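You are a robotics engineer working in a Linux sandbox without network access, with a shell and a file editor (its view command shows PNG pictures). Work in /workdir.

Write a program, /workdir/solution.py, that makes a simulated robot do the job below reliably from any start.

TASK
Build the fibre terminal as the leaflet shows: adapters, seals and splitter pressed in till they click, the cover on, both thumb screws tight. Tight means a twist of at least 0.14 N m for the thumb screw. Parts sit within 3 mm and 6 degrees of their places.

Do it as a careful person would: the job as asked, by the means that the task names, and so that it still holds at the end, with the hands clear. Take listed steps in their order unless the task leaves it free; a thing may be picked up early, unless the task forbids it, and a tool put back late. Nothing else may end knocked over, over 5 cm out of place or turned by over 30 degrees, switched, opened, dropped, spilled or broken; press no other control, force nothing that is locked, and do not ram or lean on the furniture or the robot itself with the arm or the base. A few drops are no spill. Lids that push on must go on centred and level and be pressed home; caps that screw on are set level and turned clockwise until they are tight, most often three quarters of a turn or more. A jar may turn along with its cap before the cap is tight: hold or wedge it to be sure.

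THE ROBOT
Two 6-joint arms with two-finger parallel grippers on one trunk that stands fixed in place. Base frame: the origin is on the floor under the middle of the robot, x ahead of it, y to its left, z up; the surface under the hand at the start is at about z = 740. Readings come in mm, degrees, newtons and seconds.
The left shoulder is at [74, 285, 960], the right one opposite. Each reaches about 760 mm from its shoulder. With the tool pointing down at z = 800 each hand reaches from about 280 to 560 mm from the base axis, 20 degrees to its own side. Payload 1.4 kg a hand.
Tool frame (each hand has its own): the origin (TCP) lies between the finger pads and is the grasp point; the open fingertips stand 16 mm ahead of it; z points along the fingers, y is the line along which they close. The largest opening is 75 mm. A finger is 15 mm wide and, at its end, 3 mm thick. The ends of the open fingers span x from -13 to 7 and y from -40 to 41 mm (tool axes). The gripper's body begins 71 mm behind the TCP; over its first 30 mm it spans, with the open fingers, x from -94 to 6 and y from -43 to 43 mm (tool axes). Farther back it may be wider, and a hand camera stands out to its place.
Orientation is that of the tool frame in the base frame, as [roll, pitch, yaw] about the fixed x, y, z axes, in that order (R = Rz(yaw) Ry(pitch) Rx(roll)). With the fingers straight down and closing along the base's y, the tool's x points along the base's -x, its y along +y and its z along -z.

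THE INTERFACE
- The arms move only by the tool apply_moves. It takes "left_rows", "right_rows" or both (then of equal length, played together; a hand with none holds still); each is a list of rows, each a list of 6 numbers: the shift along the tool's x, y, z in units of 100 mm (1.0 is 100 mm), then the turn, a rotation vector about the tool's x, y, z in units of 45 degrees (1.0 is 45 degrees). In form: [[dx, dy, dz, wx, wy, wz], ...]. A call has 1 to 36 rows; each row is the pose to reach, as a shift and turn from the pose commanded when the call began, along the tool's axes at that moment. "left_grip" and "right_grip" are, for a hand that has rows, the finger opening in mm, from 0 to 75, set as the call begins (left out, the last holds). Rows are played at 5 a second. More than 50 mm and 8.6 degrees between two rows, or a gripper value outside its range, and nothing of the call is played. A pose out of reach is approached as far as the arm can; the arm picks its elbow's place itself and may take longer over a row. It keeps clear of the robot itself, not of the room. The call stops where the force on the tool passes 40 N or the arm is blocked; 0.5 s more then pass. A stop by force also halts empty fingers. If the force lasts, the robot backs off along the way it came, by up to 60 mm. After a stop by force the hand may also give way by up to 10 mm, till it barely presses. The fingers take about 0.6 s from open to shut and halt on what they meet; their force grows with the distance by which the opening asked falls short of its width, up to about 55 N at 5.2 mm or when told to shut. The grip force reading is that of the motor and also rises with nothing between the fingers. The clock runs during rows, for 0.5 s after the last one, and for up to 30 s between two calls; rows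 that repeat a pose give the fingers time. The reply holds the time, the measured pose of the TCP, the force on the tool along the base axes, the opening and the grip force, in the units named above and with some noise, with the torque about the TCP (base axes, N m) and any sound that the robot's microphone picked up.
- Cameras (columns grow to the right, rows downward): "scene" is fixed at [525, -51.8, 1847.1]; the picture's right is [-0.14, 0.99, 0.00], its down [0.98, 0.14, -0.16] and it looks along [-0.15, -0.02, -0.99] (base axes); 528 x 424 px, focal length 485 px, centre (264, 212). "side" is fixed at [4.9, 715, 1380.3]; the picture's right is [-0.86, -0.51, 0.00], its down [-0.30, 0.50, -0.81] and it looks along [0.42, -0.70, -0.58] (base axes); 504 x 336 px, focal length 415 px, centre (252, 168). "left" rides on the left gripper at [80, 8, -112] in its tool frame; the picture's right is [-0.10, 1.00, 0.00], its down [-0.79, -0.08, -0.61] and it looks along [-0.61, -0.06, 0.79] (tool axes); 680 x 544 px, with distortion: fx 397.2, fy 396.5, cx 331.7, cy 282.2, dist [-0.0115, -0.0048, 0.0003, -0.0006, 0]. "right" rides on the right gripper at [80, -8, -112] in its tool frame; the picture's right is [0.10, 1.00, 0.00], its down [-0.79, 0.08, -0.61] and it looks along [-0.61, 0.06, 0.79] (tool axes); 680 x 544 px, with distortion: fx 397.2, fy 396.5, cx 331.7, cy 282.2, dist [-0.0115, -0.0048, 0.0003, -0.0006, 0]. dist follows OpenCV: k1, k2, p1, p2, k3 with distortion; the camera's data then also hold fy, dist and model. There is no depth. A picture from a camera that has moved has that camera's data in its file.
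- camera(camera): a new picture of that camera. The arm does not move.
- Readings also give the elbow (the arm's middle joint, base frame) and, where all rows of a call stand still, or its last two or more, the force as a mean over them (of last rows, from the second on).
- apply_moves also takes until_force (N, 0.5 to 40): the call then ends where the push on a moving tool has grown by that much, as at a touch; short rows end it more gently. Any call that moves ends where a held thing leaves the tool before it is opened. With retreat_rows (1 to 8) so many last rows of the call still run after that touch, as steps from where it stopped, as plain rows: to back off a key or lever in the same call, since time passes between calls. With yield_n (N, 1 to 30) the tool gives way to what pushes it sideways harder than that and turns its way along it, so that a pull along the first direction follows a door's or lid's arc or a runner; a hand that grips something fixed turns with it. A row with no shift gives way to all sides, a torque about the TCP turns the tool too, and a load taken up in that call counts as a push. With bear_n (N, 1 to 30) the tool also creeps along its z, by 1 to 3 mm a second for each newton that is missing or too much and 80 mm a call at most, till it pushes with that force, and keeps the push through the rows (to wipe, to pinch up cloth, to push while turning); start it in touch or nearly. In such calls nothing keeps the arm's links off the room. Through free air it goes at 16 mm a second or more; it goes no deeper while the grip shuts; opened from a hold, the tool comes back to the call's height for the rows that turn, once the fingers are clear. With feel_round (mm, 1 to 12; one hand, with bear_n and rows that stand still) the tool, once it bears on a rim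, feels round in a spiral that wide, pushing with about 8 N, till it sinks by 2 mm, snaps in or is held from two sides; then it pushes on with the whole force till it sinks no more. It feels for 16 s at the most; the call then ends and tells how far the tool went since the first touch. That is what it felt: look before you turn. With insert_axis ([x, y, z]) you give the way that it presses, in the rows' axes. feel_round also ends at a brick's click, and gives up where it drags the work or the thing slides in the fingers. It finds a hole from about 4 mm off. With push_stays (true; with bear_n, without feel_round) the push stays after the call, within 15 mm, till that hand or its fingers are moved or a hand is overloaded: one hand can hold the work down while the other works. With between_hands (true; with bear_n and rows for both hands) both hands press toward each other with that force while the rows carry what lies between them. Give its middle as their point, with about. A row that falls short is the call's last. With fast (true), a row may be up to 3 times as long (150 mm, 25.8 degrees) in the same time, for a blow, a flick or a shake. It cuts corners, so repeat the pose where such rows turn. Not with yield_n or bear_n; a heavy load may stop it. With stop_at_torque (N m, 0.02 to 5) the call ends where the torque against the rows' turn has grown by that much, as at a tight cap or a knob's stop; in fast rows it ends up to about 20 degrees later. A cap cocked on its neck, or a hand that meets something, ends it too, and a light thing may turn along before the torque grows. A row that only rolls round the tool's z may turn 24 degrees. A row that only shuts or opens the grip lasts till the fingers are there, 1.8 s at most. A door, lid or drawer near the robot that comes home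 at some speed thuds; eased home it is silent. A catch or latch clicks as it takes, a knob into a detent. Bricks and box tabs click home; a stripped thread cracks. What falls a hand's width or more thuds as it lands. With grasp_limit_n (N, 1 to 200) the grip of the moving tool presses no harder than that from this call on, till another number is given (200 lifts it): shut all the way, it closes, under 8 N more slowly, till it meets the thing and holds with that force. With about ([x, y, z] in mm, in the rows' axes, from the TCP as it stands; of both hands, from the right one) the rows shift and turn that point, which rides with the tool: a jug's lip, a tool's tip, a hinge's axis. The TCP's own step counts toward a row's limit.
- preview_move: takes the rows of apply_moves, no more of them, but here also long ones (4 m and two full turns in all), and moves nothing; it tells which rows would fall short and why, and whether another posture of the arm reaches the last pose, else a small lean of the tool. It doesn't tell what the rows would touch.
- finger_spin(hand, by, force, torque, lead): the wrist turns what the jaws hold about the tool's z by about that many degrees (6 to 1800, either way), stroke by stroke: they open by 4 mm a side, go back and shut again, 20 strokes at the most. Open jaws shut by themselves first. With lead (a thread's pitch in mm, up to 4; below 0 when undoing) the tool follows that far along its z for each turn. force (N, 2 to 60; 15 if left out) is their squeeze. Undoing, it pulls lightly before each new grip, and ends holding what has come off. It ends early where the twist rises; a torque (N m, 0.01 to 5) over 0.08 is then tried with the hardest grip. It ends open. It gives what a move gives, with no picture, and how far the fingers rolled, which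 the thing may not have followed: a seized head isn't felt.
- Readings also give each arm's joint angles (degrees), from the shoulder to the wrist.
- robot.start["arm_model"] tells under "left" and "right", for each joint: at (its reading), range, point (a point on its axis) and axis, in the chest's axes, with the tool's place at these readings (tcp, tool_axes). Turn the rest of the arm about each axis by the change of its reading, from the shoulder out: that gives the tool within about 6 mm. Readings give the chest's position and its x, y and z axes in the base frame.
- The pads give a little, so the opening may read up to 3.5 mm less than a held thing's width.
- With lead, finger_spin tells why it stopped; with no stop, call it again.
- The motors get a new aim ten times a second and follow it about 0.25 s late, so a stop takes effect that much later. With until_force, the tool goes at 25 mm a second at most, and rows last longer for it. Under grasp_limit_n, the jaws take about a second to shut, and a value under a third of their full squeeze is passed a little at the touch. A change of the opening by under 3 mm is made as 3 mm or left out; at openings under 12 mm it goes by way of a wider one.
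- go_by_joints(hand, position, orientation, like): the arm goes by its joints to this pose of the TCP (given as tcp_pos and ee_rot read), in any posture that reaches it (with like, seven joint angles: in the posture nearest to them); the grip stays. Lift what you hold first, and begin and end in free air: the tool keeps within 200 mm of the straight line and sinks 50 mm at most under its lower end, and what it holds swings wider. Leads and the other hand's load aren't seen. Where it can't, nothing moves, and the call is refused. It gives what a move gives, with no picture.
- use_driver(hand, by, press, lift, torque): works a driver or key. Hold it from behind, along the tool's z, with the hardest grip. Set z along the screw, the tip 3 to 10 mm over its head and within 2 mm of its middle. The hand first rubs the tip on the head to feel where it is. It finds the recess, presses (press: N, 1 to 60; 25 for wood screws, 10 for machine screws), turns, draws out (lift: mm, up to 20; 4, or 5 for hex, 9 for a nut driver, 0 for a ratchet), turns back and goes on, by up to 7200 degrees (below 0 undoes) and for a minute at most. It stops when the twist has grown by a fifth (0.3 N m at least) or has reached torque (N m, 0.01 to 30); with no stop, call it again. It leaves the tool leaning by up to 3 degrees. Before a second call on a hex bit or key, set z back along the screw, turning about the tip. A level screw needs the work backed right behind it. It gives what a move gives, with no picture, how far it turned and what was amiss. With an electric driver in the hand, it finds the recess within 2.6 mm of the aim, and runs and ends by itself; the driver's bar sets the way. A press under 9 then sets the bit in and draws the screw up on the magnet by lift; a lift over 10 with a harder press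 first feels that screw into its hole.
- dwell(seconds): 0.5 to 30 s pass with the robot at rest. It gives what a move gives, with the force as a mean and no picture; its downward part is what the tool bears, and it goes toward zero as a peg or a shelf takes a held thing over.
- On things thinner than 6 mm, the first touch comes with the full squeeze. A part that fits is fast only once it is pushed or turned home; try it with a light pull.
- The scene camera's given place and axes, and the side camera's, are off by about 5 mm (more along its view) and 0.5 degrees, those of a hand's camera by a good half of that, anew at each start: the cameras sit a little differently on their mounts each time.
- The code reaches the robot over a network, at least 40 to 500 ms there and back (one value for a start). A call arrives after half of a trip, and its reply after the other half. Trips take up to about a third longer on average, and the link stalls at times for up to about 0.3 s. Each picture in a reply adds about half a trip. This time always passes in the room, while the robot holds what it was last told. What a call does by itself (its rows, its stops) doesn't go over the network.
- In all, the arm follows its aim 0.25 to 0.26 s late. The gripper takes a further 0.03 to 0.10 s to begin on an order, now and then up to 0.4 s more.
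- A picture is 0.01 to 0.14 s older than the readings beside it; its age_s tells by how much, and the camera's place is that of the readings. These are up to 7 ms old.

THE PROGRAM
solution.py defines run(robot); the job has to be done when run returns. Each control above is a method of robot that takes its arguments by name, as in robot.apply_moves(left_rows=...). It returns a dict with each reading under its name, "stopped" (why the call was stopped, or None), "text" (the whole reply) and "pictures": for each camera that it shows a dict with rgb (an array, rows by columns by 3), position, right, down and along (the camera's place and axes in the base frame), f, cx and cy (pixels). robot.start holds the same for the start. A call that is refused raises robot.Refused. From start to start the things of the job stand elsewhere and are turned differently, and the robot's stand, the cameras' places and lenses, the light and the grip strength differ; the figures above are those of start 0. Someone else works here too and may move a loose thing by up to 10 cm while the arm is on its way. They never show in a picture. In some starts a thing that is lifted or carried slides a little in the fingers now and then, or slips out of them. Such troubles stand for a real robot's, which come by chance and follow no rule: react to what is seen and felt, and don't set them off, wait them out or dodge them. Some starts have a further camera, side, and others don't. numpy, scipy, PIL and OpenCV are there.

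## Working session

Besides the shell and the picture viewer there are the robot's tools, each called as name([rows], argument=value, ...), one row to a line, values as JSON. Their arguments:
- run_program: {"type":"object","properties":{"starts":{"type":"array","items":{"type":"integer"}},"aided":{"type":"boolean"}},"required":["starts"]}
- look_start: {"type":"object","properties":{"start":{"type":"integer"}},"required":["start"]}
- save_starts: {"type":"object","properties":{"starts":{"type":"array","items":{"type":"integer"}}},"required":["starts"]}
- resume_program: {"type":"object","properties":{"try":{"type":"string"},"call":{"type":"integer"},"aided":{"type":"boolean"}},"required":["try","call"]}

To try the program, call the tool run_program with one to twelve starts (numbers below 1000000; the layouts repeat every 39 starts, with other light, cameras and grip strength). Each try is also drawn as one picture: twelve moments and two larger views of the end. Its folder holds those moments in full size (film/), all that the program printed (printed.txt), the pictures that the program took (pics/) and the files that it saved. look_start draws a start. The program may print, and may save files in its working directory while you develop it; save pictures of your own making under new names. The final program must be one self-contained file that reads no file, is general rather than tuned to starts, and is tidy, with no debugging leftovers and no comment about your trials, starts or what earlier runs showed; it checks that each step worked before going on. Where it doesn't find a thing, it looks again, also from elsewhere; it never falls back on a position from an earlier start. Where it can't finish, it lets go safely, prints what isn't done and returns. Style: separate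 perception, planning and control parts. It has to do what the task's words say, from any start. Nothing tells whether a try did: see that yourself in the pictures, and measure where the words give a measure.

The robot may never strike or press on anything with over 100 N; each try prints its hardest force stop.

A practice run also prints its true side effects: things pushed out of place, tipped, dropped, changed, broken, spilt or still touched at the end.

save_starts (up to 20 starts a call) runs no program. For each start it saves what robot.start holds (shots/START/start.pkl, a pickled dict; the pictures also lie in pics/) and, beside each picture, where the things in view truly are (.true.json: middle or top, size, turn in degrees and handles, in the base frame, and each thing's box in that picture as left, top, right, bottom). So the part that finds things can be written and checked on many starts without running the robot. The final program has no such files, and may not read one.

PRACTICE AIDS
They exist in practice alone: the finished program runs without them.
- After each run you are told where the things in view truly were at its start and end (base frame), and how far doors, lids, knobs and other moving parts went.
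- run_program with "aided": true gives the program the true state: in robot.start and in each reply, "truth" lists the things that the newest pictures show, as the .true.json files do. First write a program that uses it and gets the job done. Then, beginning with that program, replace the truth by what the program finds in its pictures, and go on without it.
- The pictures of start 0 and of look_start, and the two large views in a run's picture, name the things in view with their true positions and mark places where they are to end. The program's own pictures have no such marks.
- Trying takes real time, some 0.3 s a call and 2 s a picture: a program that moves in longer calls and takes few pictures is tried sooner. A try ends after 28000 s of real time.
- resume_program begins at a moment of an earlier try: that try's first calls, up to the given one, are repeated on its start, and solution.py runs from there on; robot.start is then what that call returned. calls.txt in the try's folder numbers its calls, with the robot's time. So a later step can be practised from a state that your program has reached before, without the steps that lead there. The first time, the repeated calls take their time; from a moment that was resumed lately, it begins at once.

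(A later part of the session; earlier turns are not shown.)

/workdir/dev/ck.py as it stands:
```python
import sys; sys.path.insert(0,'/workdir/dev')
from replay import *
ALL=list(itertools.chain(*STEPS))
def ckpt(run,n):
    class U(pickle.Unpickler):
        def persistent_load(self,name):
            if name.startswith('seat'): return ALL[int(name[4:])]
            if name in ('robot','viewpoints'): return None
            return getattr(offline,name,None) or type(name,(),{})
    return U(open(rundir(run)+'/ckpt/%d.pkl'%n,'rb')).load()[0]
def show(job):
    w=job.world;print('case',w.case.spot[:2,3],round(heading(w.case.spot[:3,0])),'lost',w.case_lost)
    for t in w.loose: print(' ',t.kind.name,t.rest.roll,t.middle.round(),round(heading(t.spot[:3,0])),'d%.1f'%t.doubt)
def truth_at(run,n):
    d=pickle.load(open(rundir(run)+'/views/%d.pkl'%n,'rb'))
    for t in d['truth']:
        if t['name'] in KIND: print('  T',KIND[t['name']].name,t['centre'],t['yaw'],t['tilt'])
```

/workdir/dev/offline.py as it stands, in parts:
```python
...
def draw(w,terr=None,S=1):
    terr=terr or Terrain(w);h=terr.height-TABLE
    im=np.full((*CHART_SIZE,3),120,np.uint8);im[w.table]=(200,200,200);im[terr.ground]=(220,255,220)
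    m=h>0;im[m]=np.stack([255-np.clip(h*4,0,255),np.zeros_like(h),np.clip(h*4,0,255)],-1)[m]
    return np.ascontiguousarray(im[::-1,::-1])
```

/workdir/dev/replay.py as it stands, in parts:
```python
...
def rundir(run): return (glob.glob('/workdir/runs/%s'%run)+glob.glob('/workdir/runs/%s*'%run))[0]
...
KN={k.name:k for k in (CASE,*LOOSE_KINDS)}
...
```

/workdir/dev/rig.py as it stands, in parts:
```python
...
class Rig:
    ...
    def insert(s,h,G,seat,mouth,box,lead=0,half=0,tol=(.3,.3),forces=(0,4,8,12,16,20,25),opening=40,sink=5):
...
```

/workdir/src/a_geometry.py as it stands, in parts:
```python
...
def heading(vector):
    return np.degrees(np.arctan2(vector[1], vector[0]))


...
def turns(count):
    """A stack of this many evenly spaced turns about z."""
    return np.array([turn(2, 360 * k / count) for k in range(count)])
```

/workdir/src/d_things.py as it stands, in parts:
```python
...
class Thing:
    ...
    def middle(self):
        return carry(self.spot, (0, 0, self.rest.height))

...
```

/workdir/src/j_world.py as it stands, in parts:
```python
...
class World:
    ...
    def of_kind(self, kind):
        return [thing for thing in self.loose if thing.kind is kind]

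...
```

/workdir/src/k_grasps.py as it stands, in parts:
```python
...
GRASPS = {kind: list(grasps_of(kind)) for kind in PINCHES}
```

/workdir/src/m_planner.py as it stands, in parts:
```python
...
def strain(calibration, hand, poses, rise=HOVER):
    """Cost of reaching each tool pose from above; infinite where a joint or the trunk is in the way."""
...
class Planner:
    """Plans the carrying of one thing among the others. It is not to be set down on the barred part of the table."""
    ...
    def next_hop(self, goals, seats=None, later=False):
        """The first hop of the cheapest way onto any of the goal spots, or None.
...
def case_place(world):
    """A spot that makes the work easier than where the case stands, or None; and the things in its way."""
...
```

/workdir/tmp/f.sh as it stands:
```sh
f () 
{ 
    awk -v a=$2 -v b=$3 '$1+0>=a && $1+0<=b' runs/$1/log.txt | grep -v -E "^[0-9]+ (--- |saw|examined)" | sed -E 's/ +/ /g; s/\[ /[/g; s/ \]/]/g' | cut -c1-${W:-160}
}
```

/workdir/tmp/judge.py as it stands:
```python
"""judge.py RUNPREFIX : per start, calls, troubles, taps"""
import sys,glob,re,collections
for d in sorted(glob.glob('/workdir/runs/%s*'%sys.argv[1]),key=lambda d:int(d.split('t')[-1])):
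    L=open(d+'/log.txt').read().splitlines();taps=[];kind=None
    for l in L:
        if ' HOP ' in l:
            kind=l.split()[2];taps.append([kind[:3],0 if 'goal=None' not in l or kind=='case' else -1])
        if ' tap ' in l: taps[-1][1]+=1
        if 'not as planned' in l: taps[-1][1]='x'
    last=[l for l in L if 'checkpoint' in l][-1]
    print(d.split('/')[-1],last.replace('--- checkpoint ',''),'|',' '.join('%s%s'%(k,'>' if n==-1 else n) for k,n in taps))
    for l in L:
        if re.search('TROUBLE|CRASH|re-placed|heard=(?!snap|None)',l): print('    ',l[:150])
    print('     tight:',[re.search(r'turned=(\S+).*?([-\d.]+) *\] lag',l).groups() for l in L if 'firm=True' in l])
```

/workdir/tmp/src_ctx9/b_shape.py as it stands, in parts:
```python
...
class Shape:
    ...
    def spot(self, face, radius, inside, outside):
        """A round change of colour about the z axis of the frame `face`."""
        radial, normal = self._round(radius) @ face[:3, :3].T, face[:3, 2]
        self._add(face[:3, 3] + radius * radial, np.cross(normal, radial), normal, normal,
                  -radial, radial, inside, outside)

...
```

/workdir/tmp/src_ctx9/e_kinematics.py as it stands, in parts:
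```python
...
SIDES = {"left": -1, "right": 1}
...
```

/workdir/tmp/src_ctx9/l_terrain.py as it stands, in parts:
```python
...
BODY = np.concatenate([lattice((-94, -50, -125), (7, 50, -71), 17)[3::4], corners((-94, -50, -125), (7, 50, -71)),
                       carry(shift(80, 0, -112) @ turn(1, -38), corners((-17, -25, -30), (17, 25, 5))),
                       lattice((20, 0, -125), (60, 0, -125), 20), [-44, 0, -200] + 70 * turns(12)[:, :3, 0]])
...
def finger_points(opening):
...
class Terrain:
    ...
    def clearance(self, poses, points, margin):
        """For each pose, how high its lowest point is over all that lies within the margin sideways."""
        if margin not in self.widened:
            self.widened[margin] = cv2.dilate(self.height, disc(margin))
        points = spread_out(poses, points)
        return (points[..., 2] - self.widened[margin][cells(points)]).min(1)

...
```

run_program(starts=[2,4,7,8,10,11], aided=true)

```text
start 2: the program ran to its end; ended at 655 s after 366 calls; force stops 0; side effects: none; picture: runs/037_start2/film.png
truly, at the start (base frame, mm): terminal case middle [568.0, 54.0, 758.0], turned -69.0 degrees; slack spool middle [335.0, -401.0, 749.0], turned -74.0 degrees; desiccant capsule middle [308.0, -214.0, 749.0], turned -144.0 degrees; splice deck middle [386.0, 316.0, 746.0], turned 68.0 degrees; terminal cover middle [552.0, 316.0, 757.0], turned -179.0 degrees; flanged adapter middle [399.0, 9.0, 745.0], turned 161.0 degrees; flanged adapter middle [549.0, -294.0, 745.0], turned 148.0 degrees; flanged adapter middle [542.0, -238.0, 745.0], turned 62.0 degrees; flanged adapter middle [311.0, -149.0, 745.0], turned -28.0 degrees; cable seal middle [375.0, 60.0, 746.0], turned -125.0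 degrees; cable seal middle [593.0, -140.0, 746.0], turned -123.0 degrees; splitter cassette middle [461.0, -147.0, 748.0], turned -61.0 degrees; thumb screw middle [400.0, -51.0, 750.0], turned -20.0 degrees; thumb screw middle [399.0, -183.0, 750.0], turned 117.0 degrees; screw holder middle [330.0, 10.0, 749.0], turned -90.0 degrees
truly, at the end (base frame, mm): terminal case middle [398.0, -318.0, 758.0], turned -165.0 degrees; slack spool middle [378.0, -120.0, 749.0], turned -75.0 degrees; desiccant capsule middle [308.0, -214.0, 749.0], turned -144.0 degrees; splice deck middle [386.0, 316.0, 746.0], turned 68.0 degrees; terminal cover middle [552.0, 316.0, 757.0], turned -179.0 degrees; flanged adapter middle [399.0, -250.0, 772.0], turned -165.0 degrees; flanged adapter middle [329.0, -270.0, 772.0], turned 15.0 degrees; flanged adapter middle [364.0, -260.0, 772.0], turned 15.0 degrees; flanged adapter middle [433.0, -241.0, 772.0], turned 15.0 degrees; cable seal middle [474.0, -368.0, 768.0], turned -165.0 degrees; cable seal middle [593.0, -140.0, 746.0], turned -123.0 degrees; splitter cassette middle [461.0, -147.0, 748.0], turned -61.0 degrees; thumb screw middle [400.0, -51.0, 750.0], turned -20.0 degrees; thumb screw middle [353.0, -180.0, 750.0], turned 0.0 degrees
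Giving up: there is no way to bring the seal to its seat.
Not done: fit a seal, fit a capsule, fit a spool, fit a splitter, fit a deck, fit a cover, fit a screw, fit a screw, tighten a screw, tighten a screw

start 4: the program ran to its end; ended at 1641 s after 978 calls; force stops 0; side effects: none; picture: runs/037_start4/film.png
truly, at the start (base frame, mm): terminal case middle [488.0, -7.0, 758.0], turned 102.0 degrees; slack spool middle [543.0, -437.0, 749.0], turned 158.0 degrees; desiccant capsule middle [524.0, -188.0, 749.0], turned 166.0 degrees; splice deck middle [371.0, 274.0, 746.0], turned 86.0 degrees; terminal cover middle [528.0, 247.0, 757.0], turned 88.0 degrees; flanged adapter middle [387.0, -153.0, 745.0], turned -2.0 degrees; flanged adapter middle [553.0, -326.0, 745.0], turned -154.0 degrees; flanged adapter middle [344.0, -416.0, 745.0], turned 112.0 degrees; flanged adapter middle [367.0, -270.0, 745.0], turned -75.0 degrees; cable seal middle [361.0, 76.0, 746.0], turned -41.0 degrees; cable seal middle [495.0, -289.0, 746.0], turned -116.0 degrees; splitter cassette middle [638.0, -459.0, 748.0], turned -27.0 degrees; thumb screw middle [433.0, -172.0, 750.0], turned -136.0 degrees; thumb screw middle [560.0, -277.0, 750.0], turned -78.0 degrees; screw holder middle [330.0, -40.0, 749.0], turned -90.0 degrees
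truly, at the end (base frame, mm): terminal case middle [370.0, -320.0, 758.0], turned 90.0 degrees; slack spool middle [384.0, -344.0, 753.0], turned -171.0 degrees; desiccant capsule middle [384.0, -286.0, 753.0], turned 166.0 degrees; splice deck middle [370.0, -320.0, 769.0], turned -90.0 degrees; terminal cover middle [371.0, -321.0, 787.0], turned 90.0 degrees; flanged adapter middle [435.0, -374.0, 772.0], turned -90.0 degrees; flanged adapter middle [435.0, -266.0, 772.0], turned -90.0 degrees; flanged adapter middle [435.0, -338.0, 772.0], turned -90.0 degrees; flanged adapter middle [435.0, -302.0, 772.0], turned -90.0 degrees; cable seal middle [302.0, -380.0, 768.0], turned -90.0 degrees; cable seal middle [302.0, -260.0, 768.0], turned 90.0 degrees; splitter cassette middle [334.0, -320.0, 752.0], turned -90.0 degrees; thumb screw middle [370.0, -388.0, 783.0], turned 125.0 degrees; thumb screw middle [371.0, -252.0, 783.0], turned -8.0 degrees
The terminal is built.

start 7: the program ran to its end; ended at 1809 s after 1184 calls; force stops 0; side effects: none; picture: runs/037_start7/film.png
truly, at the start (base frame, mm): terminal case middle [497.0, -76.0, 758.0], turned -93.0 degrees; slack spool middle [486.0, -415.0, 749.0], turned -164.0 degrees; desiccant capsule middle [324.0, -193.0, 749.0], turned -157.0 degrees; splice deck middle [374.0, 123.0, 746.0], turned 64.0 degrees; terminal cover middle [541.0, 259.0, 757.0], turned 95.0 degrees; flanged adapter middle [567.0, -245.0, 745.0], turned 67.0 degrees; flanged adapter middle [490.0, -220.0, 745.0], turned -52.0 degrees; flanged adapter middle [395.0, -395.0, 745.0], turned -20.0 degrees; flanged adapter middle [282.0, -328.0, 745.0], turned -59.0 degrees; cable seal middle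 [564.0, -461.0, 746.0], turned 145.0 degrees; cable seal middle [482.0, -304.0, 746.0], turned 90.0 degrees; splitter cassette middle [540.0, -316.0, 748.0], turned -140.0 degrees; thumb screw middle [618.0, -247.0, 750.0], turned -135.0 degrees; thumb screw middle [570.0, 62.0, 750.0], turned 150.0 degrees; screw holder middle [330.0, -90.0, 749.0], turned -90.0 degrees
truly, at the end (base frame, mm): terminal case middle [456.0, -87.0, 758.0], turned -72.0 degrees; slack spool middle [435.0, -69.0, 753.0], turned -102.0 degrees; desiccant capsule middle [453.0, -124.0, 753.0], turned 145.0 degrees; splice deck middle [456.0, -87.0, 769.0], turned -72.0 degrees; terminal cover middle [456.0, -87.0, 787.0], turned 108.0 degrees; flanged adapter middle [411.0, -159.0, 772.0], turned 107.0 degrees; flanged adapter middle [389.0, -90.0, 772.0], turned 108.0 degrees; flanged adapter middle [378.0, -56.0, 772.0], turned 108.0 degrees; flanged adapter middle [400.0, -125.0, 772.0], turned -72.0 degrees; cable seal middle [503.0, -9.0, 768.0], turned -72.0 degrees; cable seal middle [540.0, -123.0, 768.0], turned -72.0 degrees; splitter cassette middle [490.0, -76.0, 752.0], turned 108.0 degrees; thumb screw middle [435.0, -23.0, 783.0], turned 44.0 degrees; thumb screw middle [477.0, -152.0, 783.0], turned 157.0 degrees; red test plug middle [315.0, 632.0, 745.0], turned -180.0 degrees; blue test plug middle [387.0, 632.0, 745.0], turned -180.0 degrees
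The terminal is built.

start 8: the program ran to its end; ended at 1693 s after 1029 calls; force stops 0; side effects: none; picture: runs/037_start8/film.png
truly, at the start (base frame, mm): terminal case middle [630.0, -15.0, 758.0], turned 94.0 degrees; slack spool middle [486.0, -352.0, 749.0], turned 141.0 degrees; desiccant capsule middle [491.0, -184.0, 749.0], turned 175.0 degrees; splice deck middle [434.0, 344.0, 746.0], turned -105.0 degrees; terminal cover middle [650.0, 258.0, 757.0], turned -76.0 degrees; flanged adapter middle [549.0, -321.0, 745.0], turned -173.0 degrees; flanged adapter middle [503.0, 59.0, 745.0], turned -144.0 degrees; flanged adapter middle [675.0, -306.0, 745.0], turned 130.0 degrees; flanged adapter middle [542.0, -414.0, 745.0], turned 32.0 degrees; cable seal middle [412.0, -392.0, 746.0], turned -19.0 degrees; cable seal middle [426.0, -322.0, 746.0], turned 166.0 degrees; splitter cassette middle [671.0, -158.0, 748.0], turned -173.0 degrees; thumb screw middle [436.0, -167.0, 750.0], turned -35.0 degrees; thumb screw middle [614.0, -239.0, 750.0], turned 61.0 degrees; screw holder middle [430.0, 10.0, 749.0], turned -90.0 degrees
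truly, at the end (base frame, mm): terminal case middle [454.0, -184.0, 758.0], turned 90.0 degrees; slack spool middle [468.0, -208.0, 753.0], turned -100.0 degrees; desiccant capsule middle [468.0, -150.0, 753.0], turned -142.0 degrees; splice deck middle [454.0, -184.0, 769.0], turned -90.0 degrees; terminal cover middle [455.0, -184.0, 787.0], turned -90.0 degrees; flanged adapter middle [519.0, -239.0, 772.0], turned -90.0 degrees; flanged adapter middle [520.0, -167.0, 772.0], turned -90.0 degrees; flanged adapter middle [520.0, -131.0, 772.0], turned 90.0 degrees; flanged adapter middle [519.0, -203.0, 772.0], turned 90.0 degrees; cable seal middle [385.0, -244.0, 768.0], turned -91.0 degrees; cable seal middle [386.0, -124.0, 768.0], turned -91.0 degrees; splitter cassette middle [418.0, -184.0, 752.0], turned -90.0 degrees; thumb screw middle [454.0, -252.0, 783.0], turned 145.0 degrees; thumb screw middle [455.0, -116.0, 783.0], turned 2.0 degrees; red test plug middle [415.0, 732.0, 745.0], turned -180.0 degrees; blue test plug middle [487.0, 732.0, 745.0], turned -180.0 degrees
The terminal is built.

start 10: the program ran to its end; ended at 1895 s after 1235 calls; force stops 0; side effects: none; picture: runs/037_start10/film.png
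truly, at the start (base frame, mm): terminal case middle [540.0, -40.0, 758.0], turned -90.0 degrees; slack spool middle [401.0, -434.0, 749.0], turned -100.0 degrees; desiccant capsule middle [667.0, -184.0, 749.0], turned 143.0 degrees; splice deck middle [350.0, 201.0, 746.0], turned -101.0 degrees; terminal cover middle [575.0, 214.0, 757.0], turned -169.0 degrees; flanged adapter middle [569.0, -476.0, 745.0], turned -35.0 degrees; flanged adapter middle [660.0, -436.0, 745.0], turned 118.0 degrees; flanged adapter middle [383.0, -129.0, 745.0], turned -116.0 degrees; flanged adapter middle [589.0, -269.0, 745.0], turned 119.0 degrees; cable seal middle [431.0, -7.0, 746.0], turned -1.0 degrees; cable seal middle [573.0, -205.0, 746.0], turned 122.0 degrees; splitter cassette middle [404.0, -316.0, 748.0], turned 147.0 degrees; thumb screw middle [391.0, -193.0, 750.0], turned -118.0 degrees; thumb screw middle [423.0, -258.0, 750.0], turned -103.0 degrees; screw holder middle [380.0, -40.0, 749.0], turned -90.0 degrees
truly, at the end (base frame, mm): terminal case middle [442.0, -302.0, 758.0], turned 16.0 degrees; slack spool middle [423.0, -322.0, 753.0], turned -53.0 degrees; desiccant capsule middle [479.0, -306.0, 753.0], turned 97.0 degrees; splice deck middle [442.0, -302.0, 769.0], turned -164.0 degrees; terminal cover middle [443.0, -302.0, 787.0], turned -164.0 degrees; flanged adapter middle [478.0, -359.0, 772.0], turned 16.0 degrees; flanged adapter middle [512.0, -349.0, 772.0], turned -164.0 degrees; flanged adapter middle [409.0, -380.0, 772.0], turned -164.0 degrees; flanged adapter middle [443.0, -370.0, 772.0], turned 16.0 degrees; cable seal middle [481.0, -220.0, 768.0], turned 16.0 degrees; cable seal middle [366.0, -253.0, 768.0], turned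 16.0 degrees; splitter cassette middle [432.0, -268.0, 752.0], turned -164.0 degrees; thumb screw middle [377.0, -321.0, 783.0], turned -23.0 degrees; thumb screw middle [508.0, -283.0, 783.0], turned -16.0 degrees
The terminal is built.

start 11: the program ran to its end; ended at 1139 s after 533 calls; force stops 0; side effects: none; picture: runs/037_start11/film.png
truly, at the start (base frame, mm): terminal case middle [556.0, 121.0, 758.0], turned -71.0 degrees; slack spool middle [438.0, -221.0, 749.0], turned -71.0 degrees; desiccant capsule middle [354.0, 8.0, 749.0], turned 78.0 degrees; splice deck middle [403.0, 339.0, 746.0], turned 71.0 degrees; terminal cover middle [584.0, 369.0, 757.0], turned -167.0 degrees; flanged adapter middle [476.0, -92.0, 745.0], turned -74.0 degrees; flanged adapter middle [527.0, -296.0, 745.0], turned -24.0 degrees; flanged adapter middle [477.0, -320.0, 745.0], turned 34.0 degrees; flanged adapter middle [635.0, -208.0, 745.0], turned 122.0 degrees; cable seal middle [561.0, -247.0, 746.0], turned -89.0 degrees; cable seal middle [374.0, -160.0, 746.0], turned -94.0 degrees; splitter cassette middle [590.0, -134.0, 748.0], turned 116.0 degrees; thumb screw middle [430.0, 96.0, 750.0], turned -151.0 degrees; thumb screw middle [404.0, -84.0, 750.0], turned -173.0 degrees; screw holder middle [397.0, 118.0, 749.0], turned -108.0 degrees
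truly, at the end (base frame, mm): terminal case middle [556.0, 119.0, 758.0], turned -70.0 degrees; slack spool middle [438.0, -221.0, 749.0], turned -71.0 degrees; desiccant capsule middle [332.0, 58.0, 749.0], turned 93.0 degrees; splice deck middle [403.0, 339.0, 746.0], turned 71.0 degrees; terminal cover middle [584.0, 369.0, 757.0], turned -167.0 degrees; flanged adapter middle [476.0, 148.0, 772.0], turned -70.0 degrees; flanged adapter middle [501.0, 80.0, 772.0], turned 109.0 degrees; flanged adapter middle [488.0, 114.0, 772.0], turned 110.0 degrees; flanged adapter middle [513.0, 46.0, 772.0], turned 110.0 degrees; cable seal middle [561.0, -247.0, 746.0], turned -89.0 degrees; cable seal middle [342.0, 103.0, 748.0], turned 165.0 degrees; splitter cassette middle [590.0, -134.0, 748.0], turned 116.0 degrees; thumb screw middle [430.0, 96.0, 750.0], turned -151.0 degrees; thumb screw middle [380.0, -224.0, 750.0], turned 0.0 degrees; screw holder middle [397.0, 118.0, 749.0], turned -108.0 degrees; blue test plug middle [437.0, 782.0, 745.0], turned -180.0 degrees
Giving up: there is no way to bring the seal to its seat.
Not done: fit a seal, fit a seal, fit a capsule, fit a spool, fit a splitter, fit a deck, fit a cover, fit a screw, fit a screw, tighten a screw, tighten a screw
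```

```bash
cd /workdir; python tmp/judge.py 037 | cut -c1-260 | awk '!/no way/ || !seen[$0]++' | head -60
```

```text
037_start2 361 t=647.8 real=728.5 cpu=172.49 mb=504 | spo> casx scrx scr> cas0 ada1 ada1 ada1 ada> ada1 sea> sea2
     17 case re-placed
     323 TROUBLE there is no way to bring the seal to its seat
     328 TROUBLE there is no way to bring the seal to its seat
     333 TROUBLE there is no way to bring the seal to its seat
     338 TROUBLE there is no way to bring the seal to its seat
     343 TROUBLE there is no way to bring the seal to its seat
     348 TROUBLE there is no way to bring the seal to its seat
     353 TROUBLE there is no way to bring the seal to its seat
     358 TROUBLE there is no way to bring the seal to its seat
     tight: []
037_start4 973 t=1632.2 real=2011.64 cpu=113.61 mb=495 | ada> ada> cas0 ada1 ada2 ada1 ada1 sea> sea1 seax sea> sea1 cap1 spo1 spl> spl1 dec> dec1 cov> cov2 scr1 scrx scr> scr1
     tight: [('2235.0', '0.33'), ('2190.0', '0.28')]
037_start7 1179 t=1800.0 real=2313.36 cpu=117.27 mb=415 | cas0 ada2 ada2 ada1 ada2 sea> sea> sea1 sea> sea> sea15 sea14 cap1 spo1 spl1 dec1 cov1 scr1 scr> scr1
     485 TROUBLE the seal does not enter its seat
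     tight: [('2250.0', '0.3'), ('2250.0', '0.32')]
037_start8 1024 t=1683.9 real=2145.82 cpu=141.53 mb=483 | cap> scr> cas0 ada1 ada1 ada2 ada> ada1 sea> sea1 sea> sea> sea4 cap1 spo1 spl> spl1 dec> dec1 cov> cov> cov1 scr1 scr> scrx scrx scr1
     tight: [('2250.0', '0.28'), ('2295.0', '0.32')]
037_start10 1230 t=1886.3 real=2626.47 cpu=112.93 mb=484 | spl> scr> cas0 ada1 ada1 ada1 ada> ada1 sea> sea1 sea> sea> sea1 cap> cap2 spo1 spl1 dec1 cov> cov2 scr7 scr> scr1
     tight: [('2235.0', '0.32'), ('2340.0', '0.36')]
037_start11 528 t=1132.7 real=1274.67 cpu=472.18 mb=406 | ada> scr> cap> sea> ada> ada1 ada> ada2 ada> ada1 ada> ada1
     126 TROUBLE there is no way to move the case
     129 TROUBLE there is no way to move the case
     132 TROUBLE there is no way to move the case
     135 TROUBLE there is no way to move the case
     390 TROUBLE there is no way to move the case
     393 TROUBLE there is no way to move the case
     396 TROUBLE there is no way to move the case
     399 TROUBLE there is no way to move the case
     402 TROUBLE there is no way to bring the seal to its seat
     411 TROUBLE there is no way to move the case
     414 TROUBLE there is no way to move the case
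     417 TROUBLE there is no way to move the case
     420 TROUBLE there is no way to move the case
     423 TROUBLE there is no way to bring the seal to its seat
     428 TROUBLE there is no way to move the case
     431 TROUBLE there is no way to move the case
     434 TROUBLE there is no way to move the case
     437 TROUBLE there is no way to move the case
     440 TROUBLE there is no way to bring the seal to its seat
     445 TROUBLE there is no way to move the case
     448 TROUBLE there is no way to move the case
     451 TROUBLE there is no way to move the case
     454 TROUBLE there is no way to move the case
     457 TROUBLE there is no way to bring the seal to its seat
     462 TROUBLE there is no way to move the case
     465 TROUBLE there is no way to move the case
     468 TROUBLE there is no way to move the case
     471 TROUBLE there is no way to move the case
     474 TROUBLE there is no way to bring the seal to its seat
     479 TROUBLE there is no way to move the case
     482 TROUBLE there is no way to move the case
     485 TROUBLE there is no way to move the case
     488 TROUBLE there is no way to move the case
     491 TROUBLE there is no way to bring the seal to its seat
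     496 TROUBLE there is no way to move the case
     499 TROUBLE there is no way to move the case
     502 TROUBLE there is no way to move the case
     505 TROUBLE there is no way to move the case
     508 TROUBLE there is no way to bring the seal to its seat
```

```bash
cd /workdir; cat > tmp/c5.py <<'E'
import sys; sys.path.insert(0,'/workdir/dev')
from ck import *
run,n,name=sys.argv[1],int(sys.argv[2]),sys.argv[3]
n=min((int(os.path.basename(f)[:-4]) for f in glob.glob(rundir(run)+'/ckpt/*')),key=lambda m:abs(m-n))
job=ckpt(run,n);w=job.world;show(job)
t=w.case if name=='case' else w.of_kind(KN[name])[0]
P=Planner(w,t);spots=t.spot@turns(t.rest.twins)
rows=[]
for hand in SIDES:
  for g in GRASPS[t.kind]:
    if g.start!=t.rest: continue
    for k,p in enumerate(spots@g.take):
        s=strain(w.calibration,hand,p[None])[0]
        if s<np.inf: rows.append((hand,g.end.roll,'w%.0f'%g.width,'tilt %.0f'%-np.degrees(np.arcsin(g.take[2,0])),'hd %.0f'%heading(p[:3,2]),'askew'*g.askew,'strain %.1f'%s,'fing %.1f'%P.terrain.clearance(p[None],finger_points(g.opening),2)[0],'body %.1f'%P.terrain.clearance(p[None],BODY,8)[0]))
for r in rows[:30]: print(*r)
print(len(rows),'can_take',P.can_take)
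im=cv2.resize(draw(w),None,fx=2,fy=2,interpolation=0);cv2.imwrite('/workdir/tmp/a.png',im)
E
python tmp/c5.py 037_start2 323 seal; cp tmp/a.png tmp/a1.png; python tmp/c5.py 037_start11 126 case; python - <<'E'
import cv2,numpy as np
cv2.imwrite('/workdir/tmp/a.png',cv2.resize(np.hstack([cv2.imread('/workdir/tmp/a1.png'),cv2.imread('/workdir/tmp/a.png')]),None,fx=.7,fy=.7))
E
. tmp/f.sh; W=170 f 037_start11 30 135 | grep -E "HOP|places|TROUBLE"
```

```text
case [ 398.63 -319.07] -165 lost False
  capsule 0 [ 307. -215.  749.] 0 d2.5
  screw 90 [398. -60. 751.] -21 d2.5
  holder 0 [332.   8. 744.] 89 d2.2
  seal 90 [ 596. -142.  745.] -124 d3.2
  cover 0 [558. 314. 752.] 1 d6.4
  deck 0 [392. 315. 750.] 67 d5.0
  splitter 0 [ 463. -149.  749.] 118 d2.6
  spool 0 [ 378. -122.  750.] 0 d2.3
  screw 90 [ 355. -191.  752.] 0 d2.3
right 90 w22 tilt 24 hd -34  strain 1.5 fing -0.5 body 68.7
right 90 w22 tilt 35 hd -34  strain 0.0 fing -0.5 body 43.9
right 90 w22 tilt 45 hd -34  strain 0.0 fing -0.5 body 19.9
right 90 w22 tilt 45 hd -9 askew strain 0.0 fing -0.5 body 3.1
right 90 w22 tilt 52 hd -34  strain 0.0 fing -0.5 body 2.6
right 0 w22 tilt 40 hd -34  strain 0.0 fing -0.5 body 32.0
right 0 w22 tilt 45 hd -34  strain 0.0 fing -0.5 body 19.9
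right 0 w22 tilt 35 hd -34  strain 0.0 fing -0.5 body 43.9
right 90 w16 tilt 24 hd 56  strain 0.6 fing -0.5 body 48.2
right 90 w16 tilt 35 hd 56  strain 0.0 fing -0.5 body 17.1
right 90 w16 tilt 45 hd 56  strain 0.0 fing -0.5 body -12.9
right 90 w16 tilt 45 hd 31 askew strain 0.0 fing -0.5 body 19.9
right 90 w16 tilt 45 hd 81 askew strain 0.2 fing -0.5 body 19.9
right 90 w16 tilt 52 hd 56  strain 0.0 fing -0.5 body -34.4
14 can_take False
case [554.59 122.82] -71 lost False
  adapter 0 [ 524. -295.  745.] 156 d3.5
  adapter 0 [ 634. -207.  745.] 122 d4.3
  spool 0 [ 435. -219.  750.] 0 d2.6
  seal 90 [ 559. -246.  746.] -89 d3.7
  adapter 0 [ 473. -320.  745.] 33 d3.6
  splitter 0 [ 588. -131.  749.] 116 d2.8
  screw 90 [424. 104. 752.] -151 d2.6
  seal 0 [380.  87. 748.] 160 d5.0
  deck 0 [403. 342. 750.] 71 d3.5
  cover 0 [585. 371. 752.] 12 d4.3
  holder 0 [395. 120. 745.] 71 d2.6
  adapter 0 [ 511. -179.  746.] 105 d2.4
  screw 90 [ 378. -231.  752.] 0 d2.4
  capsule 0 [329.  60. 750.] 15 d2.4
  seal 0 [340. 106. 750.] 164 d2.4
left 0 w3 tilt 0 hd 19  strain 1.5 fing 14.0 body 101.0
left 0 w3 tilt 12 hd 19  strain 0.0 fing 14.0 body 98.8
left 0 w3 tilt 24 hd 19  strain 0.0 fing 14.0 body 62.9
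left 0 w3 tilt 35 hd 19  strain 0.0 fing 14.1 body 38.0
left 0 w3 tilt 45 hd 19  strain 0.0 fing 14.1 body 14.0
left 0 w3 tilt 52 hd 19  strain 0.0 fing 14.1 body -3.2
left 0 w3 tilt 45 hd 19  strain 0.1 fing 14.1 body 34.4
left 0 w3 tilt 52 hd 19  strain 0.0 fing 14.1 body 17.2
left 0 w3 tilt 45 hd -71  strain 0.4 fing 14.1 body 25.1
left 0 w3 tilt 52 hd -71  strain 0.0 fing 14.1 body 3.6
right 0 w3 tilt 35 hd 19  strain 0.5 fing 14.1 body 58.5
right 0 w3 tilt 45 hd 19  strain 0.0 fing 14.1 body 34.4
right 0 w3 tilt 52 hd 19  strain 0.0 fing 14.1 body 17.2
13 can_take True
47 case places n=1694 present=inf best=26.2
47 HOP adapter right cost=3.1 at=[474.05 -89.59 744.12] rolls=[0 0] tilt=0.0 askew=False goal=None to=[510. -180.]
68 HOP screw right cost=3.16 at=[400.28 -72.85 750.92] rolls=[90 90] tilt=0.0 askew=False goal=None to=[380. -230.]
84 HOP capsule left cost=3.05 at=[352.52 12.79 747.91] rolls=[0 0] tilt=0.0 askew=False goal=None to=[330. 60.]
105 HOP seal left cost=3.36 at=[370.68 -157.79 747.61] rolls=[90 0] tilt=40.0 askew=False goal=None to=[340. 110.]
126 TROUBLE there is no way to move the case
129 case places n=1900 present=inf best=14.51
129 TROUBLE there is no way to move the case
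132 case places n=1900 present=inf best=14.51
132 TROUBLE there is no way to move the case
135 case places n=1900 present=inf best=14.51
135 TROUBLE there is no way to move the case
```

View /workdir/tmp/a.png

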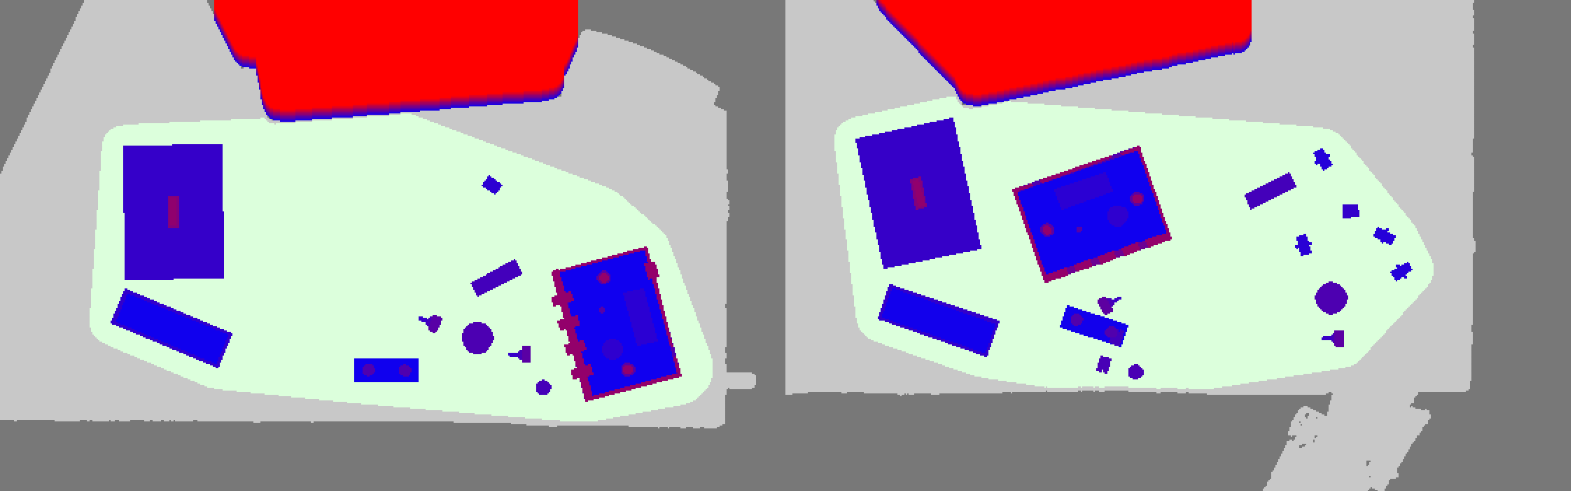

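```bash
cd /workdir; cat > tmp/c6.py <<'E'
import sys; sys.path.insert(0,'/workdir/dev')
from ck import *
job=ckpt('037_start11',129);w=job.world;w.failures=Counter()
t0=time.time();spot,inw=case_place(w);print(spot[:2,3],heading(spot[:3,0]),[t.kind.name for t in inw],time.time()-t0)
mov=[t for t in w.loose if t.kind in GRASPS]
h=Planner(w,w.case,ignoring=mov).next_hop(spot[None]);print(h.hand,h.cost,h.goal,h.spot[:2,3],heading(h.spot[:3,0]))
for t in mov:
    h=Planner(w,w.case,ignoring=[t]).next_hop(spot[None]);print(t.kind.name,t.middle.round(),h and (h.hand,round(h.cost,1),h.goal))
E
python tmp/c6.py; cat tmp/t2.py; cat tmp/sum2.sh
```

```text
[400. -60.] -75.00000000000003 ['seal'] 4.084514856338501
left 0.16000000000000003 0 [400. -60.] -75.00000000000003
adapter [ 524. -295.  745.] ('left', np.float64(0.2), 0)
adapter [ 634. -207.  745.] ('left', np.float64(0.2), 0)
spool [ 435. -219.  750.] ('left', np.float64(0.2), 0)
seal [ 559. -246.  746.] ('left', np.float64(0.2), 0)
adapter [ 473. -320.  745.] ('left', np.float64(0.2), 0)
splitter [ 588. -131.  749.] ('left', np.float64(0.2), 0)
screw [424. 104. 752.] ('left', np.float64(0.2), 0)
seal [380.  87. 748.] ('left', np.float64(0.2), 0)
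deck [403. 342. 750.] ('left', np.float64(0.2), 0)
cover [585. 371. 752.] ('left', np.float64(0.2), 0)
adapter [ 511. -179.  746.] ('left', np.float64(0.2), 0)
screw [ 378. -231.  752.] ('left', np.float64(0.2), 0)
capsule [329.  60. 750.] ('left', np.float64(0.2), 0)
seal [340. 106. 750.] ('left', np.float64(0.2), 0)
import sys; sys.path.insert(0,'/workdir/dev')
from offline import *
import offline
def desc(h): return '%s%s%d%s%s(%.1f)'%(h.hand[0].upper(),'x' if h.grasp.exact else '',round(np.degrees(np.arcsin(h.grasp.take[2,0]))*-1),'f' if h.grasp.start!=h.grasp.end else '','s' if h.grasp.askew else '',h.cost)
def do(w,h):
    t=h.thing
    if t.kind is CASE: w.calibration.place_landmark(h.spot,(1,1,1))
    else: t.rest,t.spot=h.grasp.end,h.spot
ims=[]
for s in map(int,sys.argv[1:]):
    t0=time.time();w=world_of(s,np.random.default_rng(s));out=[];im0=draw(w);n=0
    for spot,way in [c for c in [case_place(w)] if c[0] is not None]:
        barred=grown(footprint(carry(spot,CASE.points)),10)
        for t in way:
            h=plan_hop(w,[t],seats_of(t.kind),spot,barred,True)
            if h is None: out.append('NOCLEAR '+t.kind.name);continue
            out.append('clr '+t.kind.name+desc(h));do(w,h);n+=1
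        for k in range(4):
            h=Planner(w,w.case).next_hop(spot[None])
            if h is None: out.append('NOCASE');break
            out.append('case'+desc(h)+str(h.spot[:2,3]));do(w,h);n+=1
            if h.goal is not None: break
        break
    im1=draw(w);t1=time.time()
    for step in STEPS:
        kind=step[0].kind;out.append('|'+kind.name[:4])
        for k in range(12):
            seats=[x for x in step if x not in w.filled]
            if not seats: break
            hs=list(filter(None,[plan_hop(w,w.of_kind(kind),seats,w.case.spot)]))
            if not hs: out.append('FAIL' if w.of_kind(kind) else 'none');break
            h=min(hs,key=lambda h:h.cost);out.append(desc(h));n+=1
            if h.goal is None: do(w,h)
            else: w.loose.remove(h.thing);w.filled.append(seats[h.goal])
        else: out.append('LOOP')
    print(s,'n',n,'t %.0f %.0f'%(t1-t0,time.time()-t1),' '.join(out),flush=True)
    cv2.putText(im0,str(s),(3,24),0,0.9,(0,0,255));ims+=[im0,im1]
cv2.imwrite('tmp/a%s.png'%sys.argv[1],montage(ims,6,0.55))
export OMP_NUM_THREADS=1 OPENBLAS_NUM_THREADS=1
(python tmp/t2.py $1 > tmp/o0.txt 2>&1 & python tmp/t2.py $2 > tmp/o1.txt 2>&1; wait); cat tmp/o0.txt tmp/o1.txt | python -c "
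import sys,re
for l in sys.stdin:
    p=l.strip().split('|');print(p[0].strip()[:170],'|',' '.join(x for x in p[1:] if re.search('FAIL|LOOP|none',x) or any(float(c)>8.5 for c in re.findall(r'\(([\d.]+)\)',x))))"
```

```bash
cd /workdir && ls && wc -l src/*.py && df -h . | tail -1 && ls runs | tail -20
```

```text
build.py
dev
pics
runs
shots
solution.py
src
src_old
start0
tmp
tools_common.py
   119 src/a_geometry.py
   153 src/b_shape.py
   198 src/c_edges.py
   315 src/d_things.py
    69 src/e_kinematics.py
   130 src/f_calibration.py
    83 src/g_sight.py
   142 src/h_arm.py
   135 src/i_chart.py
   180 src/j_world.py
    96 src/k_grasps.py
    74 src/l_terrain.py
   326 src/m_planner.py
   413 src/n_hand.py
   238 src/o_job.py
    93 src/z_dev.py
  2764 total
/dev/vda        252G  6.7G   75G   9% /
033_start1
033_start12
033_start18
033_start25
033_start5
033_start9
034_start18
034_start2
034_start25
034_start3
034_start5
034_start6
035_start3
036_start3
037_start10
037_start11
037_start2
037_start4
037_start7
037_start8
```

```bash
cd /workdir && cat src/o_job.py
```

```text
# =============================================================================
# The job
# =============================================================================


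class GiveUp(Exception):
    """A step has failed too often."""


class Job:
    """Decides what is to be done next, and picks up the pieces when it goes wrong."""

    def __init__(self, robot):
        self.robot, self.world = robot, World(Calibration())
        self.hands = {name: Hand(robot, name, self.world) for name in SIDES}
        self.tight = []

    def use(self, name):
        """This hand, with the other one out of its way."""
        for hand in self.hands.values():
            if hand.name != name:
                hand.park()
        return self.hands[name]

    def persist(self, step, failures=8, rounds=40):
        """Repeat a step till it tells that nothing of it is left to do."""
        for _ in range(rounds):
            checkpoint(self)  # DEV
            try:
                if self.world.case_lost:
                    self.survey()
                if step():
                    return
            except (Trouble, self.robot.Refused) as trouble:
                trace("TROUBLE", str(trouble))  # DEV
                self.recover()
                failures -= 1
                if not failures:
                    raise GiveUp(trouble) from None
        raise GiveUp("a step did not come to an end")

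    def recover(self):
        """Get both hands clear and empty, and their commands known again."""
        for hand in self.hands.values():
            for _ in range(0 if hand.parked else 3):
                try:
                    self._free(hand)
                    break
                except (Trouble, self.robot.Refused) as trouble:
                    trace("TROUBLE in recovery", str(trouble))  # DEV
                    print(f"The {hand.name} hand is not free yet: {trouble}.")

    def _free(self, hand):
        arm, load = hand.arm, hand.load
        if load and arm.width < max(load.grasp.width - 6, 1.2):
            self.world.case_lost |= load.kind is CASE
            self.world.last_lost, hand.load, load = arm.pose[:2, 3], None, None
        if not load:
            arm.grip(min(arm.width + FINGER_ROOM, 75))
        hand.rise(np.clip(TABLE + 110 - arm.pose[2, 3], 0, 70))
        arm.jump(arm.read)
        self.world.calibration.loosen((3, 3, 2))
        if load:
            middle = carry(arm.pose, load.points.mean(0))
            thing = self.world.case if load.kind is CASE else Thing(load.kind, load.grasp.start, shift(*middle))
            way = Planner(self.world, thing).place_to_leave(hand.name, load.grasp)
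            if way is None:
                raise Trouble(f"there is no room to set the {load.kind.name} down")
            hand.put(*way)

    def get_bearings(self):
        """Find the case and the table from above, then learn each arm's errors from looks at the case."""
        for hand in self.hands.values():
            hand.arm.jump(hand.home)
            hand.parked = True
        views = [View(reply["pictures"]["scene"]) for reply in (self.robot.camera(camera="scene"), self.robot.start)]
        self.world.overlook(views)
        self.world.chart_table(views)
        for name in SIDES:
            self.persist(lambda: self._calibrate(self.use(name)))
        self.world.chart_table(views)

    def _calibrate(self, hand):
        hand.viewpoints.unused[:] = True
        seen = 0
        for pose in hand.viewpoints.of_case(self.world, 7):
            hand.fly(pose, 75)
            seen += hand.look()[1]
        if seen < 4:
            self.world.case_lost = True
            raise Trouble("the case is not where it was")
        return True

    def look_at(self, interest):
        """Look from where most of what is of interest among the viewpoints' points shows. Returns those that did."""
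        offers = {name: hand.viewpoints.best(self.world, interest) for name, hand in self.hands.items()}
        name = max(offers, key=lambda name: offers[name][0] * (1 if self.hands[name].parked else 3))
        hand, (_, index, shown) = self.use(name), offers[name]
        hand.viewpoints.unused[index] = False
        hand.fly(hand.viewpoints.poses[index], 75)
        self.world.take_in(hand.look()[0])
        return shown

    def inspect(self, points):
        """Look over the table under and round these points."""
        unseen = grown(footprint(points), 25)[cells(Viewpoints.POINTS)]
        enough = 0.1 * unseen.sum()
        for _ in range(3):
            if unseen.sum() > enough:
                unseen &= ~self.look_at(unseen.astype(float))

    def survey(self, kinds=()):
        """Look round, first where something was last lost, till the case and all things of these kinds are found."""
        world, points = self.world, Viewpoints.POINTS
        interest = (Terrain(world).height[cells(points)] < TABLE + 70).astype(float)
        if world.last_lost is not None:
            interest *= 1 + 30 * np.exp(-np.sum((points[:, :2] - world.last_lost) ** 2, 1) / 2 / 80 ** 2)
        for hand in self.hands.values():
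            hand.viewpoints.unused[:] = True
        for _ in range(30):
            if not world.case_lost and all(world.missing(kind) <= 0 for kind in kinds):
                return True
            unknown = grown(world.specks & ~grown(Terrain(world).taken, 30), 14)[cells(points)]
            interest[self.look_at(interest * (1 + 30 * unknown))] *= 0.1
        return False

    def carry_out(self, hop, seats=None):
        """Make one hop. Tells whether the thing was moved. Where a large thing is to go can't be seen past it."""
        trace("HOP", hop.thing.kind.name, hop.hand, cost=hop.cost, at=hop.thing.middle, rolls=(hop.grasp.start.roll, hop.grasp.end.roll), tilt=-np.degrees(np.arcsin(hop.grasp.take[2, 0])), askew=hop.grasp.askew, goal=hop.goal, to=hop.spot[:2, 3])  # DEV
        kind, seat = hop.thing.kind, seats[hop.goal] if seats and hop.goal is not None else None
        place = inverse(self.world.case.spot) @ hop.spot
        if kind.pattern and not seat:
            self.inspect(carry(hop.spot, kind.points))
            if hop.thing not in self.world.things or not has_room(self.world, kind, hop.grasp.end, hop.spot):
                trace("not as planned")  # DEV
                return False
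        hand = self.use(hop.hand)
        self.world.failures[hop.hand, hop.grasp] += 1
        if not hand.pick(hop):
            trace("not as planned")  # DEV
            return False
        if seat:
            (Threading if kind is SCREW else Insertion)(hand, seat, place).run()
            self.world.failures.clear()
        else:
            hand.put(hop.spot, hop.grasp.end, hop.grasp.give)
            self.world.failures[hop.hand, hop.grasp] -= 1
        return True

    def place_case(self):
        """Move the case to where both hands can work in it, after clearing that place."""
        world, spot, in_way = self.world, None, []

        def step():
            nonlocal spot, in_way
            in_way = [thing for thing in in_way if thing in world.loose]
            if spot is None or not (in_way or has_room(world, CASE, CASE.rests[0], spot)):
                spot, in_way = case_place(world)
            if spot is None:
                return True
            if in_way:
                barred = grown(footprint(carry(spot, CASE.points)), 10)
                hop = plan_hop(world, in_way[:1], seats_of(in_way[0].kind), spot, barred, later=True)
            else:
                hop = Planner(world, world.case).next_hop(spot[None])
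            if hop is None:
                spot = None
                raise Trouble("there is no way to move the case")
            return self.carry_out(hop) and hop.goal is not None

        with suppress(GiveUp):
            self.persist(step, failures=4)

    def fill(self, seats):
        """Bring one of a step's parts nearer to its seat. Tells whether all of them are home."""
        world, kind = self.world, seats[0].kind
        if world.proud:
            name, pose = pushing_plan(world, world.proud[0])
            self.use(name).push_home(world.proud[0], pose)
            if world.proud:
                raise Trouble(f"the {kind.name} does not go home")
            return False
        seats = [seat for seat in seats if seat not in world.filled]
        if not seats:
            return True
        if not world.of_kind(kind) and not self.survey([kind]):
            raise Trouble(f"a {kind.name} is not to be found")
        hop = plan_hop(world, world.of_kind(kind), seats, world.case.spot)
        if hop is None:
            self.inspect(world.of_kind(kind)[0].points)
            self.place_case()
            raise Trouble(f"there is no way to bring the {kind.name} to its seat")
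        self.carry_out(hop, seats)
        return False

    def tighten(self, seat):
        if seat not in self.tight:
            name, yaws = screwing_plan(self.world, seat)
            trace("SCREW", name, yaws=yaws)  # DEV
            Screwing(self.use(name), seat, yaws).run()
            self.tight.append(seat)
        return True

    def look_round(self):
        self.persist(lambda: self.survey(LOOSE_KINDS) or True)

    def assemble(self):
        for seats in STEPS:
            self.persist(lambda: self.fill(seats))
        for seat in seats_of(SCREW):
            self.persist(lambda: self.tighten(seat), failures=3)

    def withdraw(self):
        self.recover()
        for hand in self.hands.values():
            try:
                hand.park()
            except (Trouble, self.robot.Refused) as trouble:
                print(f"The {hand.name} hand is not back at its side: {trouble}.")

    def left_to_do(self):
        seats = [seat for seat in itertools.chain(*STEPS) if seat not in self.world.filled or seat in self.world.proud]
        return ([f"fit a {seat.kind.name}" for seat in seats]
                + ["tighten a screw" for seat in seats_of(SCREW) if seat not in self.tight])


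def run(robot):
    return dev_run(robot)  # DEV
    job = Job(robot)
    try:
        job.get_bearings()
        job.look_round()
        job.place_case()
        job.assemble()
    except GiveUp as reason:
        print(f"Giving up: {reason}.")
    job.withdraw()
    print("Not done: " + ", ".join(job.left_to_do()) if job.left_to_do() else "The terminal is built.")
```

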